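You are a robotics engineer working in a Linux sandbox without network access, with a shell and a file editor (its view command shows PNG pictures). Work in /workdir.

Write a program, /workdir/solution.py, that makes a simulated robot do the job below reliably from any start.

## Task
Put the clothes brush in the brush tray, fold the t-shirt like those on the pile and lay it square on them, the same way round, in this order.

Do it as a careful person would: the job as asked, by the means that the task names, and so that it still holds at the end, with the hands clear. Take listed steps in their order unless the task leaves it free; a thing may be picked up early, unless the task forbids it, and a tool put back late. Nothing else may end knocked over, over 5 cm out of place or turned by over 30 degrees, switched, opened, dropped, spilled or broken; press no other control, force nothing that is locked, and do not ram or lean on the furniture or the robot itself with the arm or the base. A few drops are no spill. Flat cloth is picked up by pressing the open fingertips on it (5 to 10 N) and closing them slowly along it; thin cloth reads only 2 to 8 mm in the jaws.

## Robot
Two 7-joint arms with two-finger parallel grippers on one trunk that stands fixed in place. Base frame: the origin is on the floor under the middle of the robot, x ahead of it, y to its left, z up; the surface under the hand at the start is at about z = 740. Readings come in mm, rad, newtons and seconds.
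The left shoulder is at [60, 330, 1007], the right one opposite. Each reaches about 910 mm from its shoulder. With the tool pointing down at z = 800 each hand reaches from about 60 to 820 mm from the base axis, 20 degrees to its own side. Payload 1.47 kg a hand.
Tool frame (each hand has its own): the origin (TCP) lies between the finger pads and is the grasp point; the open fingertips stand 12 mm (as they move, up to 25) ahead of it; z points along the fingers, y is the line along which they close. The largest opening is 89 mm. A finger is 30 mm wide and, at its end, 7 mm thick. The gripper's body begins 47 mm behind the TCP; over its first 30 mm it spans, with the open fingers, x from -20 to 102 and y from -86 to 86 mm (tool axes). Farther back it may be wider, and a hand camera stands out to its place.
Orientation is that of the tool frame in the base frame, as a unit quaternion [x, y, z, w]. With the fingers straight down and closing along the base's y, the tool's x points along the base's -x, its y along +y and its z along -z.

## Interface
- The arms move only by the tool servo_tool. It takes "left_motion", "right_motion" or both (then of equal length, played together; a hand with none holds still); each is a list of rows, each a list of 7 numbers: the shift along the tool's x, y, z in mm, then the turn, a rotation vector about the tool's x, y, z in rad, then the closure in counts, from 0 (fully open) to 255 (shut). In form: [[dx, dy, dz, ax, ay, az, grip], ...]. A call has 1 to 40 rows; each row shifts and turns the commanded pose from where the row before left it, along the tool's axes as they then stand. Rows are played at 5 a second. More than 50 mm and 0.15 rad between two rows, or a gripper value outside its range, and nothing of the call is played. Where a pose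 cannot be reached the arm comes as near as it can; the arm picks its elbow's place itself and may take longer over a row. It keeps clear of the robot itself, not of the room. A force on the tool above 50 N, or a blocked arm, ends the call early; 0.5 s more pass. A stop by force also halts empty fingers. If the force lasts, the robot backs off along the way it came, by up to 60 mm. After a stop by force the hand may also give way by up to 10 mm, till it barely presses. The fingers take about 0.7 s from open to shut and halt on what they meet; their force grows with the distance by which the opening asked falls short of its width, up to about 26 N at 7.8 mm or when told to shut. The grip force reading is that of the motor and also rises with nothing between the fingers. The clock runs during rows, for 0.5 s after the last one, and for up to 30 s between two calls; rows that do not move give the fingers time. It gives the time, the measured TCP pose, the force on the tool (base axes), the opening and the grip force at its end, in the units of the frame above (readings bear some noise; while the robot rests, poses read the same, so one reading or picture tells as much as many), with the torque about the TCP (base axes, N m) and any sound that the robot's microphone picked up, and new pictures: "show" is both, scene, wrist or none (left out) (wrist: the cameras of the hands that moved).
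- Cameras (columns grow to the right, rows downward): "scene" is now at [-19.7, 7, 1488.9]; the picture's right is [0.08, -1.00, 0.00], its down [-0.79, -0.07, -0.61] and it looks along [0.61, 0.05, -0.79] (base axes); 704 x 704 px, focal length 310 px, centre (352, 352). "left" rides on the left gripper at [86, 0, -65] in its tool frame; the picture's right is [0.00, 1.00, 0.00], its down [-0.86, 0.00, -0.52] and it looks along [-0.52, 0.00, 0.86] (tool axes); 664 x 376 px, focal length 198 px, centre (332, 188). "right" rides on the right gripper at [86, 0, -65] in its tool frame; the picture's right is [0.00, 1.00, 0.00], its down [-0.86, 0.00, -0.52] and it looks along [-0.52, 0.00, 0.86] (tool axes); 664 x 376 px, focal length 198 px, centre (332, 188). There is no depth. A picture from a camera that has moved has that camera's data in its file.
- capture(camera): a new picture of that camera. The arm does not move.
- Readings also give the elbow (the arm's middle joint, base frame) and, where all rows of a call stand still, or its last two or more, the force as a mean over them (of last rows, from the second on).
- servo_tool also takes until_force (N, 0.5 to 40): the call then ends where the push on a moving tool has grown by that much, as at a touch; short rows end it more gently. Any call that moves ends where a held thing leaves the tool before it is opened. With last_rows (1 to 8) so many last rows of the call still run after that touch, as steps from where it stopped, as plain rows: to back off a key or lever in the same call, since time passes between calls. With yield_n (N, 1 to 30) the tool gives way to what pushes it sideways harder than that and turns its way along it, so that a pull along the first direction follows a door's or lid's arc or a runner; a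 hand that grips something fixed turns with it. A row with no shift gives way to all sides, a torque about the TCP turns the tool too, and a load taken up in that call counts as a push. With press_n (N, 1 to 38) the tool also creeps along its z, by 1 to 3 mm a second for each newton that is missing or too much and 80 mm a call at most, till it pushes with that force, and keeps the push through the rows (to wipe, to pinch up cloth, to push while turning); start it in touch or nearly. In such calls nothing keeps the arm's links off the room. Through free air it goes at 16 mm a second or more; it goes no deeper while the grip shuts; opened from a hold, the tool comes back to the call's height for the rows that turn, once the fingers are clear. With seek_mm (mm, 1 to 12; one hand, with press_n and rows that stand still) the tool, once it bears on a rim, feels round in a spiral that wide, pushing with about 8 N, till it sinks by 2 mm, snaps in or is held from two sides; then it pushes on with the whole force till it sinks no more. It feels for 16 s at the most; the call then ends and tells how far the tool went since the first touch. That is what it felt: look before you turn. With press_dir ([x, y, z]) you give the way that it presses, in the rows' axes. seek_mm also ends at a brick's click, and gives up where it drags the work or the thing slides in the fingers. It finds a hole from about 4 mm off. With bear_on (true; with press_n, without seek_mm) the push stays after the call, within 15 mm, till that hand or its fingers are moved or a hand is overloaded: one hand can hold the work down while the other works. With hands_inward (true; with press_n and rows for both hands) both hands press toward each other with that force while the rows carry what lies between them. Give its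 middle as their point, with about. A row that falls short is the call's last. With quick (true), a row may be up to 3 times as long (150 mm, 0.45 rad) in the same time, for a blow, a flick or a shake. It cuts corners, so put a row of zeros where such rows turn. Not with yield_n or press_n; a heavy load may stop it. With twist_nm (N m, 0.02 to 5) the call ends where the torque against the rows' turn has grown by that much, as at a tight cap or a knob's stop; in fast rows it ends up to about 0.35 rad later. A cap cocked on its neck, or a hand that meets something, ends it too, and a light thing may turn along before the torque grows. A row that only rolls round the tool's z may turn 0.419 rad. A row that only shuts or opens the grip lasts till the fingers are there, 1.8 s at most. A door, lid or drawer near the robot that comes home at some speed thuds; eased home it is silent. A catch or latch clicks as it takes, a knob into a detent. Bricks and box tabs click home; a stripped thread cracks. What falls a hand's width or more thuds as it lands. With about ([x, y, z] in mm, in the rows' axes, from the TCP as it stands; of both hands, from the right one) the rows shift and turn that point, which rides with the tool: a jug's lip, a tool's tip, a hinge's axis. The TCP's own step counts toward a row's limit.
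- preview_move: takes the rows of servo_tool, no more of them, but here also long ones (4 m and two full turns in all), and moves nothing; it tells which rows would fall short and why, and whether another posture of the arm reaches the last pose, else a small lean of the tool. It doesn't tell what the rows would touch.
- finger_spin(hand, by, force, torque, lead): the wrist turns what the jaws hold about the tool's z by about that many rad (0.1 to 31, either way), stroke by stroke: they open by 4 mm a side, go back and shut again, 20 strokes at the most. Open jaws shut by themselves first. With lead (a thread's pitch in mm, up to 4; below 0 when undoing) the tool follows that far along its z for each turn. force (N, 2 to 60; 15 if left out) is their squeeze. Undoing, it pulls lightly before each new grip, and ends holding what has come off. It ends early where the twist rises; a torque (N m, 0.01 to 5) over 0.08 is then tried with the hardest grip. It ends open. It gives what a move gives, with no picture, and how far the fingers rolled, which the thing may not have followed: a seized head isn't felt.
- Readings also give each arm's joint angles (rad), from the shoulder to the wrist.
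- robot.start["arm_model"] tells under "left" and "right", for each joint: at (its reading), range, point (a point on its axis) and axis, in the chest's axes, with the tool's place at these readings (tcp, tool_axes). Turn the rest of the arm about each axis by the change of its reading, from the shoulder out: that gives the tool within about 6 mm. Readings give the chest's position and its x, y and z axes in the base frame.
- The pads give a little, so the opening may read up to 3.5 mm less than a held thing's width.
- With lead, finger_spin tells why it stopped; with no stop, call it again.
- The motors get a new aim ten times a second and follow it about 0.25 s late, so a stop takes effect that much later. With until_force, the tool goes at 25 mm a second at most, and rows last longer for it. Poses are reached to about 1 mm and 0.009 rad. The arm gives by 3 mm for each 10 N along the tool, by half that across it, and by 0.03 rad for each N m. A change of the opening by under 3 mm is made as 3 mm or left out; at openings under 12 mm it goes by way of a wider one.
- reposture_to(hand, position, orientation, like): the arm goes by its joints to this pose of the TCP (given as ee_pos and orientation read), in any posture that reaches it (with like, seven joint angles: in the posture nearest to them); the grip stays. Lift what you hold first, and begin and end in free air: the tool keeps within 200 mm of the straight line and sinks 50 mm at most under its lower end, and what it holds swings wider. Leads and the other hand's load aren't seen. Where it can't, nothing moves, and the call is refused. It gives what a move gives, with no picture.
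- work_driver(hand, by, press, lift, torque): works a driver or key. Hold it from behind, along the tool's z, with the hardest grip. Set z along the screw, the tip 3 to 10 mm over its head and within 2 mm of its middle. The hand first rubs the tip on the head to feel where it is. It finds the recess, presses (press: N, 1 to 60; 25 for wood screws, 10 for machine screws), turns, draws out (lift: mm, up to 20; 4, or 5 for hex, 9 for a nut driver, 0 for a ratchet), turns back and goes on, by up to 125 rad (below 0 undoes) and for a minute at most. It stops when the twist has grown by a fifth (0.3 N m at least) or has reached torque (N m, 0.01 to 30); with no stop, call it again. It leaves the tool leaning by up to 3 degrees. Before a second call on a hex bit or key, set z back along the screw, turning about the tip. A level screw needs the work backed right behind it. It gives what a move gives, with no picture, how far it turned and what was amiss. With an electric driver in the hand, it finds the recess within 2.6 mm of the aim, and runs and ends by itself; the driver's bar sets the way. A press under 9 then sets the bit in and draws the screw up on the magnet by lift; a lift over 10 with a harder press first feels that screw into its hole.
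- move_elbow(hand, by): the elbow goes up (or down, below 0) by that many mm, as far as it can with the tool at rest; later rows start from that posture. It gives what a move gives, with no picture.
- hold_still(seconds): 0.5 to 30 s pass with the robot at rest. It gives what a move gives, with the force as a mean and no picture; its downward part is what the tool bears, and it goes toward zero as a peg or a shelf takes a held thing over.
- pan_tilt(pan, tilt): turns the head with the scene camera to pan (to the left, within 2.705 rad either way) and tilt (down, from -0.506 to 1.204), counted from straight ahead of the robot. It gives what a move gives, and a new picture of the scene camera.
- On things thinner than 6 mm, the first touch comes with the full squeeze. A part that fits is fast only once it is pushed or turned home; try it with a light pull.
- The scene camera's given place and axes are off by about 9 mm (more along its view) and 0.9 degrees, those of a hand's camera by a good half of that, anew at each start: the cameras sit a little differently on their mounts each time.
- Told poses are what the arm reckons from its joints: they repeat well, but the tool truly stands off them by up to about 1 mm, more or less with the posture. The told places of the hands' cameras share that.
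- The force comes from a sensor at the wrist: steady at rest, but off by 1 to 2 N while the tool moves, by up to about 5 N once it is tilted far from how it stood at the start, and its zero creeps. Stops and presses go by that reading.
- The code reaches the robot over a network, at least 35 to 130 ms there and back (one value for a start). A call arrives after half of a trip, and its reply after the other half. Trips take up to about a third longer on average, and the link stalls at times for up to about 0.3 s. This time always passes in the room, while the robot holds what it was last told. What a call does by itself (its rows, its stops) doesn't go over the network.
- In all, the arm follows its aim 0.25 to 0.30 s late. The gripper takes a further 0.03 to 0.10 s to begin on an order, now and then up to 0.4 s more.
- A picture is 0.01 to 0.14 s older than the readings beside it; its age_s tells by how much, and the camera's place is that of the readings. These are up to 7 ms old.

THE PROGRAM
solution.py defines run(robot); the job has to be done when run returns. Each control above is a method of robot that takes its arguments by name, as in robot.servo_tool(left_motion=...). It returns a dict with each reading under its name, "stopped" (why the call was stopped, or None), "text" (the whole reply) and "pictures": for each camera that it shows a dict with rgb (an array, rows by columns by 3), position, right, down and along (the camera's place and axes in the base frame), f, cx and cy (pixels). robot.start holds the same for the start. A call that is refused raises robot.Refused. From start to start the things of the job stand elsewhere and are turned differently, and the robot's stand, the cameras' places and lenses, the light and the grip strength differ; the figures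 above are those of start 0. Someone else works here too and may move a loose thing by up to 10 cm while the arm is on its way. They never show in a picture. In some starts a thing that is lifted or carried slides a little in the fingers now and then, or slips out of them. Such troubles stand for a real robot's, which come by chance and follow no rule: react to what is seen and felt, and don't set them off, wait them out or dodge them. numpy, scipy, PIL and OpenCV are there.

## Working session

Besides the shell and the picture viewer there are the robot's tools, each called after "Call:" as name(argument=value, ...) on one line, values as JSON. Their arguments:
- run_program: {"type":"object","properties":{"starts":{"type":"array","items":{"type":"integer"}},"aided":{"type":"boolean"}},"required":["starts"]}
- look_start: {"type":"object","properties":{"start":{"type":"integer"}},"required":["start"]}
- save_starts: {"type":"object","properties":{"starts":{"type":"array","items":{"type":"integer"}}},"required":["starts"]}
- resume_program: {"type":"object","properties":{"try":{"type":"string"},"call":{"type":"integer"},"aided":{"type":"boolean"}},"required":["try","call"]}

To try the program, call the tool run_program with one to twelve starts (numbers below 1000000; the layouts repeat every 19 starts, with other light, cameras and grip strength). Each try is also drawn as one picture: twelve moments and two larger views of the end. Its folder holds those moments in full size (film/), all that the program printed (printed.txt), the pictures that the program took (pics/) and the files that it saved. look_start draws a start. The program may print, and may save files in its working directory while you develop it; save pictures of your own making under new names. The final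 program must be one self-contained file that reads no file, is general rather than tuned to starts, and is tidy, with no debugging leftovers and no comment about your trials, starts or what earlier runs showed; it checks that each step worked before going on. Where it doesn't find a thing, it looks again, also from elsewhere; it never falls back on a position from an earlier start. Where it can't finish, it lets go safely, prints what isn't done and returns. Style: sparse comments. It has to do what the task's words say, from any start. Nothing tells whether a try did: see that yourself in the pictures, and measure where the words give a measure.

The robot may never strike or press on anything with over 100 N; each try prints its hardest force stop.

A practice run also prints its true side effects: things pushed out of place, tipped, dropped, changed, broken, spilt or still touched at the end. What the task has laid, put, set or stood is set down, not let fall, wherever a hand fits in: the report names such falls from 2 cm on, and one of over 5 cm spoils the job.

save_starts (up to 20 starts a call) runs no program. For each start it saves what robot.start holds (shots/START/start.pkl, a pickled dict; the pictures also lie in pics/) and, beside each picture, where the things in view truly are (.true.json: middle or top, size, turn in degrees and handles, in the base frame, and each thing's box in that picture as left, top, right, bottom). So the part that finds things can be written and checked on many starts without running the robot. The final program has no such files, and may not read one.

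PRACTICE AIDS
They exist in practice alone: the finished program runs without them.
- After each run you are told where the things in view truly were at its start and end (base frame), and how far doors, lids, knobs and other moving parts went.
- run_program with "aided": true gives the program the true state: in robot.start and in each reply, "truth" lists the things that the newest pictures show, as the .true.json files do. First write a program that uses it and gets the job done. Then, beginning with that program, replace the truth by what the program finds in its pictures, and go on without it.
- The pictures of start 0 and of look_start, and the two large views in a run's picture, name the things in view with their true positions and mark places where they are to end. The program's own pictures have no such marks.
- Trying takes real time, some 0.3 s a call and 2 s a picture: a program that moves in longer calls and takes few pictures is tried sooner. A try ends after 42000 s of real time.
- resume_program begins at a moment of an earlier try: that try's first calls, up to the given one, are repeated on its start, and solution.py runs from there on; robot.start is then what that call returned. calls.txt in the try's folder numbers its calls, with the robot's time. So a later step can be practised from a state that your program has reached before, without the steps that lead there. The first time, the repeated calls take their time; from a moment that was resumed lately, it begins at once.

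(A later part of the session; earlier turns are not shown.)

```bash
cd /workdir; sed -n 1,460p solution.py
```

```text
"""Puts the clothes brush in its tray, folds the t-shirt like those on the pile and lays it on them."""
from collections import namedtuple
from contextlib import suppress

import cv2
import numpy as np
from scipy import ndimage
from scipy.optimize import least_squares
from scipy.spatial import cKDTree
from scipy.spatial.transform import Rotation as Rot
from scipy.stats import theilslopes

TABLE = 740.0
CLOTH = TABLE + 2.0
RIM = TABLE + 24.0
BRUSH_GRIP = TABLE + 35.0
FOLD_DEPTH, FOLD_INSET = 47.0, 53.0
HANDOVER = np.array([600.0, 0.0])
OPEN, SHUT = 89.0, 0.0
SIDE = {'left': 1, 'right': -1}
CAMERA_PLACE = np.array([86.0, 0.0, -65.0])
MOUNT_SPREAD = {'left': (3.0, 0.005), 'right': (3.0, 0.005), 'scene': (6.0, 0.01)}  # mm, rad
WOOD_TONE = -0.21
CELL = 2.0
GRID = np.stack(np.meshgrid(np.arange(60, 1000, CELL), np.arange(-950, 1000, CELL), indexing='ij'), -1)

# Hand camera stations: place, height, heading, lean.
LOOKOUTS = [{'left': ((620, 300), 1150, 0, 15), 'right': ((620, -250), 1150, 0, 15)},
            {'left': ((480, 430), 1150, 80, 10), 'right': ((420, -400), 1150, -80, 10)},
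            {'left': ((520, 600), 1150, 20, 15), 'right': ((680, -450), 1150, -30, 22)},
            {'left': ((450, 150), 1180, 40, 15), 'right': ((420, -560), 1180, -80, 15)}]

# Where to take a cloth edge: the inner finger stands depth inside the edge, the other one outside it.
Spot = namedtuple('Spot', 'edge outward axes depth opening')


class Stuck(Exception):
    """The job cannot go on."""


class Slipped(Exception):
    """A hand lost the cloth; it has been laid back."""


# ---------------------------------------------------------------- geometry

def unit(degrees):
    return np.array([np.cos(np.radians(degrees)), np.sin(np.radians(degrees))])


def bearing(vector):
    return np.degrees(np.arctan2(vector[1], vector[0]))


def wrap(angle, middle=0, span=360):
    return (angle - middle + span / 2) % span - span / 2 + middle


def spin(axis, degrees):
    return Rot.from_euler(axis, degrees, degrees=True).as_matrix()


def pointing(heading=0, lean=0, toward=0):
    """Fingers down, camera toward the heading, fingertips leaning toward a bearing."""
    return spin('z', toward) @ spin('y', -lean) @ spin('z', heading - toward) @ np.diag([1.0, -1, -1])


def across_edge(outward, pitch=0, roll=0):
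    """Jaws closing along a bearing; the fingertips lean along it by pitch and to its left by roll."""
    return spin('z', outward) @ spin('y', -pitch) @ spin('x', roll) @ pointing(-90)


def from_shoulder(hand, point):
    offset = np.asarray(point[:2], float) - [60, 330 * SIDE[hand]]
    return np.linalg.norm(offset), bearing(offset)


def reach_lean(hand, point):
    """The lean, and its bearing, with which a hand gets down to a far point."""
    distance, toward = from_shoulder(hand, point)
    return np.clip((distance - 700) / 4, 0, 30), toward


def tcp_for(tip, axes, width=4):
    """The TCP that puts the lowest fingertip corner at the height of tip."""
    ahead = np.sqrt(55 ** 2 - (width / 2 - 9) ** 2) - 30
    return np.asarray(tip, float) - ahead * axes[:, 2] + [0, 0, 15 * abs(axes[2, 0])]


class Box:
    """The rectangle round a set of grid points; yaw is along its length."""

    def __init__(self, points, yaw=None):
        if yaw is None:
            _, size, yaw = cv2.minAreaRect(points.astype(np.float32))
            yaw = wrap(yaw + 90 * (size[1] > size[0]), 0, 180)
        self.points, self.yaw = points, yaw
        self.along, self.left = unit(yaw), unit(yaw + 90)
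        u, v = points @ self.along, points @ self.left
        self.centre = (self.along * (u.max() + u.min()) + self.left * (v.max() + v.min())) / 2
        self.length, self.width = np.ptp(u) + CELL, np.ptp(v) + CELL
        self.fill = len(points) * CELL ** 2 / (self.length * self.width)

    def local(self, points):
        return (points - self.centre) @ self.along, (points - self.centre) @ self.left

    def at(self, u, v=0):
        return self.centre + u * self.along + v * self.left

    def covers(self, points, margin=0):
        u, v = self.local(points)
        return (abs(u) < self.length / 2 + margin) & (abs(v) < self.width / 2 + margin)

    def sides(self, stations):
        """Right and left edge at stations along the length."""
        u, v = self.local(self.points)
        cuts = [v[abs(u - station) < 4] for station in stations]
        return np.array([(cut.min(), cut.max()) if len(cut) else (0, 0) for cut in cuts]).T

    def ends(self, offset):
        u, v = self.local(self.points)
        cut = u[abs(v - offset) < 10]
        return (cut.min(), cut.max()) if len(cut) else (0, 0)

    def agrees(self, other, shift=8, turn=5):
        return np.linalg.norm(self.centre - other.centre) < shift and abs(wrap(self.yaw - other.yaw, 0, 180)) < turn


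def garment_box(points, yaw):
    """A box laid on the middle line of a folded garment that lies roughly along yaw."""
    box = Box(points, wrap(Box(points).yaw, yaw, 90))
    stations = np.linspace(20 - box.length / 2, box.length / 2 - 60, 15)
    box = Box(points, box.yaw + np.degrees(theilslopes(box.sides(stations).mean(0), stations)[0]))
    box.centre = box.at(0, np.median(box.sides(stations).mean(0)))
    return box


class OpenSide:
    """Side seam, hem corner and sleeve opening on one side of a shirt that lies with its hem toward the robot."""

    def __init__(self, points, side):
        box = Box(points, 0)
        stations = np.arange(100, 340, 12) - box.length / 2
        slope, offset = theilslopes(box.sides(stations)[int(side > 0)], stations, method='joint')[:2]
        self.yaw = np.degrees(np.arctan(slope))
        self.along, self.out = unit(self.yaw), side * unit(self.yaw + 90)
        origin = box.at(0, offset)
        u, v = (points - origin) @ self.along, (points - origin) @ self.out
        hem = np.median([u[abs(v + inset) < 6].min(initial=np.inf) for inset in range(40, 240, 20)])
        self.corner, self.length = origin + hem * self.along, u.max() - hem
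        self.has_sleeve = np.isfinite(hem) and np.sum(v > 30) * CELL ** 2 > 5000
        if self.has_sleeve:
            sleeve = np.flatnonzero(v > 25)
            tip, lower = points[np.argmax(v + 0.3 * u)], points[sleeve[np.argmin((u - 0.3 * v)[sleeve])]]
            opening = (lower - tip) / np.linalg.norm(lower - tip)
            self.cuff_out = unit(bearing(opening) - 90 * side)
            self.cuffs = [tip + k * opening for k in (62, 70, 80)]


# ---------------------------------------------------------------- vision

class View:
    """A picture, its colour classes and its camera pose with the mount error taken out."""

    def __init__(self, camera, picture, mounts):
        self.camera, self.mounts = camera, mounts
        self.f, self.middle = picture['f'], np.array([picture['cx'], picture['cy']]) - 0.5
        self.told_place = np.array(picture['position'], float)
        self.told_axes = Rot.from_matrix(np.array([picture[k] for k in ('right', 'down', 'along')], float).T)
        r, g, b = np.moveaxis(cv2.GaussianBlur(np.asarray(picture['rgb'], np.float32), (0, 0), 0.7), 2, 0)
        self.blueness, yellowness = (b - r) / (b + r + 20), (2 * g - r - b) / (r + g + b + 30)
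        # The table's tone gives the colour cast away.
        probes = self.to_pixels(GRID[80::8, 100:-100:8], TABLE)
        tones, tints = self.sample(self.blueness, probes), self.sample(yellowness, probes)
        table = (tones < -0.1) & (tones > -0.42)
        self.blueness += WOOD_TONE - np.median(np.append(tones[table], [WOOD_TONE] * 20))
        self.blue = self.blueness > 0.15
        # Sheen and glare count as yellow where they border on it.
        yellow = (yellowness > 0.09) & (r > 0.92 * g) & (self.blueness < -0.2)
        pale = (yellowness > np.median(np.append(tints[table], [0.02] * 20)) + 0.05) & (r > 0.98 * g)
        sheen = ndimage.binary_erosion(pale & (self.blueness < -0.12), iterations=2)
        self.yellow = ndimage.binary_propagation(yellow, mask=yellow | sheen | (np.minimum(r, g) > 232))
        self.wood = (self.blueness < WOOD_TONE / 2) & (r > 0.98 * g) & ~self.yellow
        self.grey = ~(self.blue | self.yellow | self.wood)

    def pose(self, mount=None):
        mount = self.mounts[self.camera] if mount is None else mount
        return (self.told_place + self.told_axes.apply(mount[:3]),
                (self.told_axes * Rot.from_rotvec(mount[3:])).as_matrix())

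    def to_plane(self, pixels, z, mount=None):
        place, axes = self.pose(mount)
        rays = np.c_[(pixels - self.middle) / self.f, np.ones(len(pixels))] @ axes.T
        return place[:2] + rays[:, :2] * ((z - place[2]) / np.minimum(rays[:, 2:], -1e-3))

    def to_pixels(self, points, z):
        place, axes = self.pose()
        local = (points - place[:2]) @ axes[:2] + (z - place[2]) * axes[2]
        return np.clip(self.middle + self.f * local[..., :2] / np.maximum(local[..., 2:], 1e-3), -9, 9999)

    @staticmethod
    def sample(image, pixels):
        return ndimage.map_coordinates(image.astype(np.float32), [pixels[..., 1], pixels[..., 0]], order=1)

    def shows(self, mask, z, points=GRID):
        """Which points of the plane at height z fall on a mask of the picture."""
        return self.sample(mask, self.to_pixels(points, z)) > 0.5

    def footprints(self, mask, low, high):
        """Boxes round the things of a mask that stand between two heights and are wholly in view, largest first."""
        plan = ndimage.binary_opening(self.shows(mask, low) & self.shows(mask, high), iterations=2)
        seen = ndimage.binary_erosion(self.shows(np.ones(mask.shape), high), iterations=2)
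        return [Box(GRID[part]) for part in parts(plan) if seen[part].all()]

    def cloth(self):
        """Blue cloth together with what is printed on it."""
        holes, _ = ndimage.label(~self.blue)
        return self.blue | (np.bincount(holes.ravel())[holes] < 0.03 * self.blue.size) & \
            ndimage.binary_fill_holes(self.blue)

    def outline(self):
        """Sub-pixel points and outward normals where blue cloth borders on the table."""
        contours, _ = cv2.findContours(self.blue.astype(np.uint8), cv2.RETR_EXTERNAL, cv2.CHAIN_APPROX_NONE)
        points = np.concatenate([np.zeros((0, 1, 2)), *contours])[::2, 0]
        soft = cv2.GaussianBlur(self.blue.astype(np.float32), (0, 0), 2.5)
        normals = -np.stack([self.sample(np.gradient(soft, axis=a), points) for a in (1, 0)], 1)
        normals /= np.linalg.norm(normals, axis=1, keepdims=True) + 1e-9
        steps = np.arange(-3, 4.6, 0.5)
        probes = points[:, None] + steps[:, None] * normals[:, None]
        good = (self.sample(self.wood, probes[:, -1]) > 0.9) & (self.sample(self.blue, probes[:, 0]) > 0.9)
        profile = self.sample(self.blueness, probes[good])
        inside = np.clip((profile - profile[:, -1:]) / (profile[:, :1] - profile[:, -1:]), 0, 1)
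        shift = steps[0] + 0.5 * (inside.sum(1) - 0.5)
        return points[good] + shift[:, None] * normals[good], normals[good]

    def edge_on_table(self, pixels, normals, mount=None):
        """Places, normals and mm per pixel of outline points."""
        points = self.to_plane(pixels, CLOTH, mount)
        along = self.to_plane(pixels + normals[:, ::-1] * [1, -1], CLOTH, mount) - points
        across = along[:, ::-1] * [1, -1] / np.linalg.norm(along, axis=1, keepdims=True)
        scale = np.sum(across * (self.to_plane(pixels + normals, CLOTH, mount) - points), 1)
        return points, across * np.sign(scale)[:, None], np.abs(scale)


def parts(plan, least=2000):
    """The connected parts of a plan, largest first."""
    labels, _ = ndimage.label(plan)
    areas = np.bincount(labels.ravel())[1:] * CELL ** 2
    return [labels == k + 1 for k in np.argsort(-areas) if areas[k] > least]


def calibrate(views, mounts):
    """Sets the mount errors that bring the flat shirt's outline to one place in all views; tells if that worked."""
    names = list(MOUNT_SPREAD)
    spread = np.concatenate([np.repeat(MOUNT_SPREAD[name], 3) for name in names])
    found = parts(views[-1].shows(views[-1].blue, CLOTH))
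    if not found:
        return False
    shirt, rest = cKDTree(GRID[found[0]]), cKDTree(np.concatenate([GRID[:1, 0]] + [GRID[p] for p in found[1:]]))
    edges = []
    for view in views:
        pixels, normals = view.outline()
        points, _, scale = view.edge_on_table(pixels, normals)
        keep = (scale < 6) & (shirt.query(points)[0] < np.minimum(80, rest.query(points)[0]))
        edges.append((pixels[keep], normals[keep]))

    def mount(x, camera):
        return (x * spread).reshape(-1, 6)[names.index(camera)]

    def residuals(x, pairs):
        points = [v.to_plane(e[0], CLOTH, mount(x, v.camera)) for v, e in zip(views, edges)]
        gaps = [np.sum((points[i][m] - points[j][k]) * n, 1) / s for i, j, m, k, n, s in pairs]
        return np.concatenate(gaps + [np.tile(x / 2, 4)])

    x = np.zeros(len(spread))
    for gate in (60, 40, 25, 15, 10, 8, 8):
        flat = [v.edge_on_table(*e, mount(x, v.camera)) for v, e in zip(views, edges)]
        pairs = []
        for i, (pi, ni, si) in enumerate(flat):
            for j, (pj, nj, sj) in enumerate(flat[:i]):
                if len(pi) and len(pj):
                    gap, k = cKDTree(np.c_[pj, gate * nj]).query(np.c_[pi, gate * ni])
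                    m = np.flatnonzero((gap < gate) & (np.sum(ni * nj[k], 1) > 0.93))
                    pairs.append((i, j, m, k[m], (ni[m] + nj[k[m]]) / 2, np.hypot(si[m], sj[k[m]])))
        fit = least_squares(residuals, x, args=(pairs,), loss='soft_l1', f_scale=gate / 16, max_nfev=6)
        x = fit.x
    good = len(fit.fun) > 2000 and np.median(np.abs(fit.fun)) < 0.3
    if good:
        mounts.update({name: mount(x, name) for name in names})
    return good


def find_brush(view):
    boxes = view.footprints(view.yellow, TABLE + 21, TABLE + 31)
    return next((b for b in boxes if 110 < b.length < 175 and 16 < b.width < 70 and b.fill > 0.65), None)


def find_tray(view):
    boxes = view.footprints(view.grey | ndimage.binary_dilation(view.yellow, iterations=3), TABLE, RIM)
    return next((b for b in boxes if 180 < b.length < 230 and 105 < b.width < 145 and b.fill > 0.75), None)


def find_pile(view, z=TABLE + 26):
    """The folded garments; their yaw runs from the lettering of the print to its sign, toward the collar."""
    for box in view.footprints(view.cloth(), z, z):
        sign = box.points[view.shows(view.yellow, z, box.points)]
        lettering = box.points[view.shows(view.grey, z, box.points)]
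        if 300 < box.length < 450 and 220 < box.width < 350 and box.fill > 0.8 and len(sign) > 150 and len(lettering):
            box = garment_box(box.points, bearing(sign.mean(0) - lettering.mean(0)))
            box.sign = view.to_pixels(sign.mean(0), z)
            return box
    return None


def print_height(views):
    """Height of the pile's top, from two views of the sign on it."""
    heights = np.arange(TABLE, TABLE + 150)
    tracks = [np.concatenate([v.to_plane(find_pile(v).sign[None], z) for z in heights]) for v in views]
    return heights[np.argmin(np.linalg.norm(tracks[0] - tracks[1], axis=1))]


def edge_offset(view, edge, outward, z):
    """How far outside the expected place a cloth edge lies, or None if it is not near there."""
    steps = np.arange(-36, 37)
    strips = np.array([edge + k * outward[::-1] * [1, -1] + steps[:, None] * outward for k in (-10, -5, 0, 5, 10)])
    blue = view.shows(view.blue, z, strips).mean(0) > 0.5
    inside = np.argmin(blue)
    return steps[inside] - 0.5 if 14 < inside < 58 else None


def tray_below(view, tray, ahead):
    """Whether the end of the tray that a held brush leaves in view is where it was seen before."""
    def rim(margin):
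        u, v = tray.length / 2 + margin, tray.width / 2 + margin
        end = [(u, k) for k in np.linspace(-40, 40, 9)]
        flanks = [[(k, s * v) for k in np.linspace(30, 80, 9)] for s in (1, -1)]
        return np.array([end, *flanks]) @ [unit(ahead), unit(ahead + 90)] + tray.centre
    fits = view.shows(view.grey | view.yellow, RIM, rim(-15)) & ~view.shows(view.grey, RIM, rim(8))
    return fits.mean(1).min() > 0.5


# ---------------------------------------------------------------- arms

class Arms:
    """Straight moves through waypoints (place, axes, opening); None keeps a value."""

    def __init__(self, robot):
        self.robot, self.state = robot, dict(robot.start)
        self.asked = {hand: self.width(hand) for hand in SIDE}

    def place(self, hand):
        return np.array(self.state[hand + '_ee_pos'], float)

    def axes(self, hand):
        return Rot.from_quat(self.state[hand + '_orientation']).as_matrix()

    def width(self, hand):
        return self.state[hand + '_grip_width']

    def holds(self, hand):
        return self.asked[hand] == SHUT and self.width(hand) > 1.2

    def move(self, ways, step=45, rows=1, hold=0, **options):
        """Plays the hands' waypoints together and tells whether they all arrived."""
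        ways = {hand: way if isinstance(way, list) else [way] for hand, way in ways.items()}
        now = {hand: (self.place(hand), self.axes(hand), self.asked[hand]) for hand in ways}
        motion = {hand: [] for hand in ways}
        for k in range(max(map(len, ways.values()))):
            goal = {hand: [old if new is None else new for old, new in zip(now[hand], (*way[k], None, None))]
                    for hand, way in ways.items()}
            shift = {hand: np.asarray(goal[hand][0], float) - now[hand][0] for hand in ways}
            turn = {hand: Rot.from_matrix(now[hand][1].T @ goal[hand][1]).as_rotvec() for hand in ways}
            count = max(rows, *(int(np.ceil(max(np.linalg.norm(shift[hand]) / step, np.linalg.norm(turn[hand]) / 0.13)))
                                for hand in ways))
            for hand in ways:
                for i in range(count):
                    axes = now[hand][1] @ Rot.from_rotvec(turn[hand] * i / count).as_matrix()
                    opening = now[hand][2] + (goal[hand][2] - now[hand][2]) * (i + 1) / count
                    closure = np.clip(255 * (1 - opening / OPEN), 0, 255)
                    motion[hand].append([*axes.T @ shift[hand] / count, *turn[hand] / count, closure])
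            now = {hand: (np.asarray(place, float), axes, opening) for hand, (place, axes, opening) in goal.items()}
        motion = {hand: np.array(m + [[0] * 6 + m[-1][6:]] * hold).tolist() for hand, m in motion.items()}
        self.asked.update({hand: now[hand][2] for hand in ways})
        for first in range(0, max(map(len, motion.values())), 40):
            self.state.update(self.robot.servo_tool(
                **{hand + '_motion': m[first:first + 40] for hand, m in motion.items()}, **options))
            if self.state['stopped'] or 'out of reach' in self.state['text']:
                return False
        return True

    def must(self, ways, **options):
        if not self.move(ways, **options):
            raise Stuck(self.state['stopped'] or 'a hand could not reach its place')

    def shift(self, hands, offset, **options):
        return self.move({hand: (self.place(hand) + offset,) for hand in hands}, **options)

    def rise(self, z):
        low = [hand for hand in SIDE if self.place(hand)[2] < z - 10]
        if low:
            self.move({hand: ([*self.place(hand)[:2], z],) for hand in low})

    def home(self):
        """Brings both arms to an elbow-up posture."""
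        for hand, side in SIDE.items():
            try:
                self.state.update(self.robot.reposture_to(
                    hand=hand, position=[400, 330 * side, 1000],
                    orientation=Rot.from_matrix(pointing()).as_quat().tolist(), like=[0, -0.4, 0, 2.2, 0, 1.3, 0]))
            except self.robot.Refused:
                self.move({hand: ([400, 330 * side, 1000], pointing())})

    def park(self):
        """Takes both hands out of the head camera's way."""
        self.rise(870)
        ways = {hand: ([330, 520 * side, 1000], pointing(30 * side), OPEN) for hand, side in SIDE.items()}
        if not self.move(ways):
            self.home()
            self.move(ways)

    def let_go(self):
        """Lowers what is held till it rests, then opens and withdraws."""
        holding = [hand for hand in SIDE if self.holds(hand)]
        if holding:
            self.move({hand: ([*self.place(hand)[:2], BRUSH_GRIP],) for hand in holding}, step=5, until_force=4)
            self.move({hand: (None, None, max(50, self.width(hand) + 20)) for hand in holding}, hold=2)
        self.rise(900)
        self.park()


# ---------------------------------------------------------------- the job

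class Job:
    def __init__(self, robot):
        self.robot, self.arms = robot, Arms(robot)
        self.mounts = {camera: np.zeros(6) for camera in MOUNT_SPREAD}
        self.tray = self.pile = self.pile_top = None
        self.pinched = {}

    def view(self, camera):
        return View(camera, self.robot.capture(camera=camera)['pictures'][camera], self.mounts)

    def look(self, stations):
        ways = {}
        for hand, (place, z, heading, lean) in stations.items():
            axes = pointing(heading, lean, heading)
            ways[hand] = (np.r_[place, z] - axes @ CAMERA_PLACE, axes, OPEN)
        self.arms.move(ways, hold=1)
        return [self.view(hand) for hand in stations]

    def search(self, finder, name):
        """Looks with the head camera, then from one lookout after another."""
        self.arms.park()
        found = finder(self.view('scene'))
        for stations in LOOKOUTS:
            found = found or next(filter(None, map(finder, self.look(stations))), None)
        if not found:
            raise Stuck(f'the {name} was not found')
        return found
```

```bash
cd /workdir; sed -n 460,890p solution.py
```

```text
    def survey(self):
        views = [View(camera, picture, self.mounts) for camera, picture in self.robot.start['pictures'].items()]
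        self.arms.home()
        for lookouts in (LOOKOUTS[:2], LOOKOUTS[2:], LOOKOUTS[:2]):
            for stations in lookouts:
                views += self.look(stations)
            self.arms.park()
            views.append(self.view('scene'))
            if calibrate(views, self.mounts):
                return
            views = views[-5:]
        raise Stuck('the cameras do not agree on where the shirt lies')

    # ---- brush

    def loose_brush(self):
        """The brush, or None if it lies in the tray."""
        self.tray, brush = self.search(find_tray, 'tray'), self.search(find_brush, 'brush')
        ends = np.array([brush.at(end * (brush.length / 2 - 8)) for end in (1, -1)])
        return None if self.tray.covers(ends, -4).all() else brush

    def stow_brush(self):
        doubted = None
        for _ in range(10):
            brush, tray = self.loose_brush(), self.tray
            if not brush:
                return
            hand = 'right' if from_shoulder('right', brush.centre)[0] < 790 and brush.centre[1] < 150 else 'left'
            self.arms.park()
            if self.take_brush(hand, brush):
                if hand == 'left':
                    self.hand_brush_over(hand)
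                elif not self.put_in_tray(tray, doubted is not None and tray.agrees(doubted)):
                    doubted = tray
            self.arms.move({hand: (None, None, 62)}, hold=1)
            self.arms.rise(900)
        raise Stuck('the brush would not stay in the fingers or in the tray')

    def take_brush(self, hand, brush):
        arms = self.arms
        heading, sightings = 0.6 * from_shoulder(hand, brush.centre)[1] + 15 * SIDE[hand], []
        for height in (900, 830, 860, 900):
            heading = wrap(brush.yaw, heading, 180)
            axes = pointing(heading, *reach_lean(hand, brush.centre))
            arms.move({hand: ([*brush.centre, height], axes, OPEN)}, hold=1)
            found = find_brush(self.view(hand))
            if found:
                brush = found
                if any(map(brush.agrees, sightings)):
                    break
                sightings.append(brush)
        else:
            return False
        axes = pointing(wrap(brush.yaw, heading, 180), *reach_lean(hand, brush.centre))
        arms.move({hand: ([*brush.centre, 815], axes, 75)})
        arms.move({hand: ([*brush.centre, BRUSH_GRIP], axes)}, step=5, until_force=6)
        if arms.place(hand)[2] > BRUSH_GRIP + 12:
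            return False
        arms.move({hand: (None, None, SHUT)})
        return 25 < arms.width(hand) < 52 and abs(self.brush_offset(hand, brush.length)) < 30

    def brush_offset(self, hand, length=140):
        """How far the held brush's middle is ahead of the fingers, judged by the end below the camera."""
        view, place = self.view(hand), self.arms.place(hand)
        steps = np.arange(20, 120)
        line = place + steps[:, None] * unit(bearing(self.arms.axes(hand)[:, 0])) @ np.eye(2, 3)
        return steps[view.shows(view.yellow, place[2] - 6, line[:, :2])].max(initial=0) + 1 - length / 2

    def carry_brush(self, hand, point, axes, clearance):
        """Keeps the brush low, so that a slip is only a short drop."""
        z = BRUSH_GRIP + clearance
        self.arms.move({hand: [([*self.arms.place(hand)[:2], z],), ([*point, z], axes)]}, step=25, hold=1)
        return self.arms.width(hand) > 20 and np.linalg.norm(self.arms.place(hand)[:2] - point) < 6

    def set_brush_down(self, hand):
        if self.arms.width(hand) > 20:
            self.arms.move({hand: ([*self.arms.place(hand)[:2], BRUSH_GRIP - 8],)}, step=4, until_force=3)

    def hand_brush_over(self, hand, clearance=24):
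        """Sets the brush down where both hands reach it."""
        self.carry_brush(hand, HANDOVER, pointing(), clearance)
        self.set_brush_down(hand)

    def put_in_tray(self, tray, trusted):
        """Tells False if the tray was no longer in its place."""
        heading = wrap(tray.yaw, -90, 180)
        axes = pointing(heading, *reach_lean('right', tray.centre))
        if self.carry_brush('right', tray.centre + 18 * unit(heading), axes, 44):
            if not (trusted or tray_below(self.view('right'), tray, heading)):
                self.hand_brush_over('right', 44)
                return False
            offset = np.clip(self.brush_offset('right'), -30, 30)
            self.carry_brush('right', tray.centre - offset * unit(heading), axes, 44)
        self.set_brush_down('right')
        return True

    # ---- measuring cloth

    def measure_pile(self):
        for offset in (0, 40, -40):
            rough = self.search(find_pile, 'pile')
            self.arms.park()
            scene = self.view('scene')
            above, = self.look({'right': (rough.centre + [0, offset - 20], 1180, -90, 15)})
            pile = find_pile(above)
            if pile:
                other = scene if find_pile(scene) else self.look({'right': (pile.centre + [0, 120], 1180, -90, 25)})[0]
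                if find_pile(other):
                    self.pile_top = print_height([above, other])
                    self.pile = find_pile(above, self.pile_top - 5) or pile
                    if abs(self.pile.yaw) > 25:
                        raise Stuck('the pile lies a way round that the arms cannot match')
                    return
        raise Stuck('the pile could not be measured')

    def shirt_in(self, view, z):
        found = parts(view.shows(view.blue, z) & ~self.pile.covers(GRID, 15), 50000)
        return GRID[found[0]] if found else None

    def shirt(self, z=CLOTH):
        def finder(view):
            points = self.shirt_in(view, z)
            return None if points is None else Box(points)
        return self.search(finder, 'shirt').points

    # ---- handling cloth

    def pinch(self, spots, z, force=6, level=False):
        """Takes cloth edges, the inner finger pressing on the cloth and staying put.

        Gives the points that are held, or None if an edge is no longer where it was.
        """
        arms, held = self.arms, {}

        def stand(hand, offset, height):
            edge, outward, axes, depth, opening = spots[hand]
            return tcp_for([*edge + outward * (offset + opening / 2 - depth), z + height], axes, opening), axes, opening

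        for attempt, least in enumerate((2.6, 2.6, 1.2)):
            todo = {hand: spot for hand, spot in spots.items() if hand not in held}
            for hand in todo:
                arms.must({hand: stand(hand, 0, 45)}, hold=1)
            offsets = [edge_offset(self.view(hand), spot.edge, spot.outward, z + 2) for hand, spot in todo.items()]
            if None in offsets:
                break
            offsets = dict(zip(todo, np.full(len(todo), np.mean(offsets)) if level else offsets))
            arms.must({hand: [stand(hand, offsets[hand], height) for height in (30, -0.5)] for hand in todo}, step=15)
            arms.move({hand: (arms.place(hand) - np.r_[spot.outward, 0] * (spot.opening / 2 - 3), None, SHUT)
                       for hand, spot in todo.items()}, rows=6, hold=3, press_n=force + 1.5 * attempt)
            for hand, spot in todo.items():
                if least < arms.width(hand) < 16:
                    held[hand] = spot.edge + spot.outward * (offsets[hand] - spot.depth)
                else:
                    self.release({hand: (spot.outward, -4)}, spot.opening, dip=-2)
            if len(held) == len(spots):
                self.pinched = {hand: (arms.place(hand), spot) for hand, spot in spots.items()}
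                return held
        if held:
            self.release({hand: (spots[hand].outward, 0) for hand in held})
        return None

    def carry(self, ways, **options):
        """Moves pinched cloth; if a hand loses it, the other one lays it back where it was taken."""
        arms = self.arms
        arrived = arms.move(ways, **options)
        if not all(arms.holds(hand) for hand in ways):
            arms.must({hand: [(place + [0, 0, 40], spot.axes), (place + [0, 0, 4],)]
                       for hand, (place, spot) in self.pinched.items()}, step=30)
            self.release({hand: (spot.outward, 35) for hand, (_, spot) in self.pinched.items()})
            raise Slipped
        if not arrived:
            raise Stuck(arms.state['stopped'] or 'the shirt could not be carried to its place')

    def release(self, strokes, opening=45, dip=2):
        """Opens, strokes (direction, length) the pinched edge flat with one finger, backs off it and lifts."""
        arms, ways = self.arms, {}
        for hand, (direction, length) in strokes.items():
            out = np.r_[direction, 0]
            start = arms.place(hand) + out * (opening / 2 - 4)
            ways[hand] = [(start - [0, 0, dip], None, opening), (start + out * (length + 4),),
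                          (start + out * max(0, length - 8) + [0, 0, 18],)]
        arms.move(ways, rows=3)
        if not arms.shift(strokes, [0, 0, 60]):
            for hand, (direction, _) in strokes.items():
                arms.shift([hand], np.r_[-30 * direction, 50])

    # ---- folding

    def fold_sides(self):
        points = self.shirt()
        right, left = OpenSide(points, -1), OpenSide(points, 1)
        if not (right.has_sleeve and left.has_sleeve and abs(right.yaw) < 20):
            raise Stuck('the shirt does not lie flat with its hem toward the robot')
        half = (right.corner - left.corner) @ right.out / 2
        # The first fold also draws the shirt toward the middle, where both hands reach its other side.
        middle = max(20, self.pile.points[:, 1].max() + 178)
        for side in (-1, 1):
            for _ in range(3):
                marks = OpenSide(points, side)
                if not marks.has_sleeve:
                    break
                with suppress(Slipped):
                    self.fold_side(marks, side, half, min(0, middle - marks.corner[1] - half) if side < 0 else 0)
                points = self.shirt()
            if OpenSide(points, side).has_sleeve:
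                raise Stuck('a side of the shirt could not be folded in')

    def fold_side(self, marks, side, half, drift):
        arms = self.arms
        far, near = ('left', 'right') if side > 0 else ('right', 'left')
        slant = wrap(bearing(marks.cuff_out) - bearing(marks.out))
        free = [point for point in marks.cuffs if not self.tray.covers(point + 20 * marks.cuff_out, 28)]
        cuff = free[0] if free else marks.cuffs[-1]
        # On the left the near hand leans back, out from under the other arm.
        back = 10 * (side > 0)
        arms.home()
        arms.must({far: ([450, 330 * side, 950], pointing()), near: ([400, -250 * side, 950], pointing())})
        spots = {far: Spot(cuff, marks.cuff_out, pointing(marks.yaw + slant, 12, marks.yaw + slant), 42, 52),
                 near: Spot(marks.corner + 35 * marks.along, marks.out, pointing(marks.yaw, -back, marks.yaw), 32, 60)}
        held = self.pinch(spots, CLOTH)
        if not held:
            return
        # The fold tapers toward the hem, so that the lower half will hide behind the upper one.
        at_shoulder, taper = self.pile.width / 2 + 7, 15
        start = marks.corner + marks.out * (at_shoulder - taper - half)
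        out = unit(bearing(marks.out) + side * np.degrees(taper / marks.length))
        drag, angles = np.array([0, drift]), np.linspace(0, np.pi, 11)[1:]
        if drift < -5:
            self.carry({hand: [(tcp_for([*held[hand] + 5 * out, CLOTH + 50], arms.axes(hand)),),
                               (tcp_for([*held[hand] + drag - 20 * out, CLOTH + 70], arms.axes(hand)),)]
                        for hand in held}, step=30)
            angles = angles[3:]
        ways = {hand: [] for hand in held}
        for angle in angles:
            sin, cos, done = np.sin(angle), np.cos(angle), angle / np.pi
            for hand in held:
                radius = (held[hand] - start) @ out
                z = CLOTH + (1.02 * radius - 14) * (0.55 * sin + 0.45 * (1 - abs(cos))) + 14 * done
                axes = pointing(marks.yaw, -back * (1 - done), marks.yaw)
                if hand == far:
                    heading = marks.yaw + slant * cos
                    axes = pointing(heading, 12 + 15 * sin + 18 * done * (side < 0), heading)
                    z += 2 * done * (side > 0)
                ways[hand].append((tcp_for([*held[hand] + drag - out * radius * (1 - cos), z], axes), axes))
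        self.carry(ways)
        self.release({far: (marks.cuff_out - 2 * (marks.cuff_out @ out) * out, 57), near: (-out, 35)})
        arms.move({near: (arms.place(near) + [30, -250 * side, 30],), far: (arms.place(far) + [-60, 40 * side, 60],)})

    def fold_hem(self):
        for _ in range(3):
            strip = garment_box(self.shirt(CLOTH + 3), 0)
            if strip.length < 1.5 * self.pile.length:
                break
            if abs(strip.width - self.pile.width) > 60:
                raise Stuck('the shirt is not folded to the width of the pile')
            with suppress(Slipped):
                self.bring_hem_up(strip)
        package = garment_box(self.shirt(CLOTH + 8), 0)
        if abs(package.length - self.pile.length) > 60:
            raise Stuck('the shirt is not folded to the length of the pile')
        return package

    def bring_hem_up(self, strip):
        # The tilt lets the outer finger reach the table while the inner one stands on four layers.
        arms, depth, inset, tilt = self.arms, 32, 46, 4.7
        hem, neck = strip.ends(0)
        right, left = strip.sides([hem + 40, hem + 60]).mean(1)
        offsets = {'left': left - inset, 'right': right + inset}
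        arms.must({hand: ([330, strip.centre[1] + 200 * side, 950], pointing(80 * side))
                   for hand, side in SIDE.items()})
        held = self.pinch({hand: Spot(strip.at(hem, offsets[hand]), -strip.along,
                                      pointing(strip.yaw + 90 * side, tilt, strip.yaw), depth, 48)
                           for hand, side in SIDE.items()}, CLOTH + 3, level=True)
        if not held:
            return
        # Lifting the hem draws the collar end within reach.
        taut = {hand: held[hand] + 10 * strip.along + 2 * side * strip.left for hand, side in SIDE.items()}
        self.carry({hand: (tcp_for([*taut[hand], CLOTH + 320], arms.axes(hand)),) for hand in SIDE}, step=35, hold=1)
        gap = np.clip(2 * (self.pile.length - 9) - (neck - hem), 15, 80)
        end = self.collar_end(strip, hem) - strip.along * (gap + depth)
        radius, half = (neck - hem - gap) / 2 - depth, (left - right) / 2 - inset + 2
        ways = {hand: [] for hand in SIDE}
        for angle in np.linspace(np.pi / 2, np.pi, 6):
            z = CLOTH + 0.95 * radius * (0.45 * np.sin(angle) + 0.55 * (1 + np.cos(angle))) + 22 * angle / np.pi
            for hand, side in SIDE.items():
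                point = end - strip.along * radius * (1 + np.cos(angle)) + strip.left * side * half
                ways[hand].append((tcp_for([*point, z], arms.axes(hand)),))
        self.carry(ways, step=40)
        self.release({hand: (strip.along, 40) for hand in SIDE})

    def collar_end(self, strip, hem):
        """The middle of the neckline, seen while the hem is held up."""
        u, v = strip.local(GRID)
        beyond = (u > hem + 300) & (abs(v) < strip.width / 2 + 30)
        for camera in ('left', 'right', 'scene'):
            view = self.view(camera)
            found = parts(view.shows(view.blue, CLOTH + 3) & beyond, 15000)
            if found:
                end = Box(GRID[found[0]], strip.yaw)
                right, left = end.sides(end.length / 2 - np.array([60, 75, 90])).mean(1)
                if abs(left - right - strip.width) < 40:
                    return end.at(end.ends((left + right) / 2)[1], (left + right) / 2)
        raise Stuck('the collar was not seen')

    # ---- onto the pile

    def turn_package(self, package):
        """Slides the folded shirt round under the fingertips, so that its fold faces away from the robot."""
        arms, opening, angle = self.arms, 60, 150 - package.yaw
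        goal = np.array([440, max(80, self.pile.points[:, 1].max() + 260)])
        spots = {'left': (75, 45, -90), 'right': (-135, -45, -70)}
        lean = reach_lean('left', package.at(75, 45))[0]

        def stand(hand, done, z):
            u, v, heading = spots[hand]
            yaw = package.yaw + angle * done
            point = package.centre + (goal - package.centre) * min(1, 2.5 * done) + u * unit(yaw) + v * unit(yaw + 90)
            axes = pointing(yaw + heading, lean * max(0, 1 - 3 * done) * (hand == 'left'))
            return tcp_for([*point, z + abs(axes[2, 1]) * opening / 2], axes, opening), axes, opening

        arms.must({hand: stand(hand, 0, TABLE + 70) for hand in SIDE})
        arms.must({hand: stand(hand, 0, TABLE + 10) for hand in SIDE}, step=18)
        arms.move({hand: (None,) for hand in SIDE}, rows=3, press_n=4)
        z = {hand: arms.place(hand)[2] - stand(hand, 0, 0)[0][2] for hand in SIDE}
        arms.move({hand: [stand(hand, k / 23, z[hand]) for k in range(1, 24)] for hand in SIDE}, press_n=4)
        arms.shift(SIDE, [0, 0, 90])

    def measure_package(self):
        package = garment_box(self.shirt(CLOTH + 12), 150)
        above, = self.look({'right': (package.at(-70), 1150, package.yaw - 180, 15)})
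        points = self.shirt_in(above, CLOTH + 12)
        package = package if points is None else garment_box(points, package.yaw)
        if abs(package.yaw - 150) > 25 or abs(package.length - self.pile.length) > 60:
            raise Stuck('the folded shirt did not turn as one piece')
        return package

    def take_package(self):
        for _ in range(3):
            package = self.measure_package()
            outward, half = package.yaw - 180, package.width / 2 - FOLD_INSET
            fold = np.mean([package.ends(side * half)[0] for side in (1, -1)])
            self.arms.must({'left': ([*package.at(fold, -half - 70), 900], pointing(outward - 80)),
                            'right': ([*package.at(fold, half + 50), 900], pointing(outward - 80))})
            held = self.pinch({hand: Spot(package.at(fold, -side * half), -package.along, across_edge(outward),
                                          FOLD_DEPTH, FOLD_DEPTH + 17)
                               for hand, side in SIDE.items()}, CLOTH + 6, force=7, level=True)
            if held:
                return package, (held['left'] + held['right']) / 2, half
        raise Stuck('the folded shirt could not be picked up')

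    def lay_on_pile(self, package, grip, half):
        """Hangs the shirt by its fold, lands the collar on the pile's and lays the rest toward the robot, front up."""
        pile, outward = self.pile, package.yaw - 180
        hang = package.length - FOLD_DEPTH + 26
        high, low = self.pile_top + hang + 13, self.pile_top + 39
        landing, last = pile.at(package.length / 2 - 10), pile.at(FOLD_DEPTH - 3 - package.length / 2)
        stretch = np.clip((from_shoulder('left', landing + half * pile.left)[0] - 620) / 180, 0.3, 1)
        # The left hand leads a little, which keeps the collar on the pile's middle line.
        lead = 10

        def ways(stations):
            result = {hand: [] for hand in SIDE}
            for point, z, yaw, far, near in stations:
                axes = {'left': across_edge(yaw, 50 * stretch * far - 10 * near, -25 * stretch * far),
                        'right': across_edge(yaw, 25 * stretch * far - 20 * near)}
                for hand, side in SIDE.items():
                    tip = np.r_[point + side * half * unit(yaw + 90), z]
                    tip += side * lead / 2 * np.r_[-near * pile.along, far]
                    result[hand].append((tip + [0, 0, 10] - 15 * axes[hand][:, 2], axes[hand]))
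            return result

        raised = grip + package.along * hang / 2
        self.carry(ways([(grip + package.along * hang / 4, CLOTH + 0.45 * hang, outward, 0, 0),
                         (raised, CLOTH + 0.9 * hang, outward, 0, 0), (raised, high, outward, 0, 0)]), step=35)
        self.carry(ways([(raised + (landing - raised) * f, high, outward + (pile.yaw - outward) * f, f, 0)
                         for f in (1 - np.cos(np.linspace(0, np.pi, 25)[1:])) / 2]), hold=3)
        self.carry(ways([(last + (landing - last) * f, low + (high - low) * f ** 1.15, pile.yaw, f, 1 - f)
                         for f in np.linspace(1, 0, 15)[1:]]))
        self.release({hand: (-pile.along, FOLD_DEPTH - 15) for hand in SIDE}, opening=30, dip=0)
        self.arms.move({'left': (self.arms.place('left') + [120, 150, 100],),
                        'right': (self.arms.place('right') + [120, 0, 100],)})
        self.arms.move({'left': ([400, 330, 1000], pointing()), 'right': ([420, -400, 1000], pointing(-60))})

    def check_pile(self):
        self.arms.home()
        above, = self.look({'right': (self.pile.centre + [0, -20], 1180, -90, 15)})
        laid = find_pile(above, self.pile_top + 28)
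        self.arms.park()
        if not laid or abs(wrap(laid.yaw - self.pile.yaw)) > 8:
            raise Stuck('the shirt does not lie square on the pile with its front up')
        u, v = self.pile.local(laid.points)
        beyond = np.r_[np.array([u.max(), -u.min()]) - self.pile.length / 2,
                       np.array([v.max(), -v.min()]) - self.pile.width / 2]
        excess = laid.fill * laid.length - self.pile.fill * self.pile.length, laid.width - self.pile.width
        sides = laid.sides(np.linspace(-0.4, 0.4, 40) * laid.length) * [[-1], [1]]
        bulge = np.max(sides.max(1) - np.median(sides, axis=1))
        print('Edges beyond those of the pile (collar, fold, left, right): %.0f, %.0f, %.0f, %.0f mm' % tuple(beyond))
        print('Over the size of the pile (mean length, width): %.0f, %.0f mm; sticking out: %.0f mm' % (*excess, bulge))
        if np.abs(np.r_[beyond, excess]).max() > 25 or bulge > 15:
            raise Stuck('the shirt does not match the size and the edges of the pile')

    def fold_shirt(self):
        self.measure_pile()
        self.fold_sides()
        self.turn_package(self.fold_hem())

    def stack_shirt(self):
        for _ in range(3):
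            self.measure_pile()
            self.arms.home()
            with suppress(Slipped):
                self.lay_on_pile(*self.take_package())
                self.check_pile()
                return
        raise Stuck('the folded shirt kept slipping out of the fingers')


def run(robot):
    job = Job(robot)
    steps = [('find the things', job.survey), ('put the brush in the tray', job.stow_brush),
             ('fold the shirt', job.fold_shirt), ('lay the shirt on the pile', job.stack_shirt),
             ('see that the brush is still in the tray', job.stow_brush)]
    for k, (_, step) in enumerate(steps):
        try:
            step()
        except (Stuck, robot.Refused) as trouble:
            print(f'Stopped: {trouble}. Not done: {", ".join(name for name, _ in steps[k:])}.')
            job.arms.let_go()
            return
    print('Done: the brush is in the tray and the folded shirt lies on the pile.')
```

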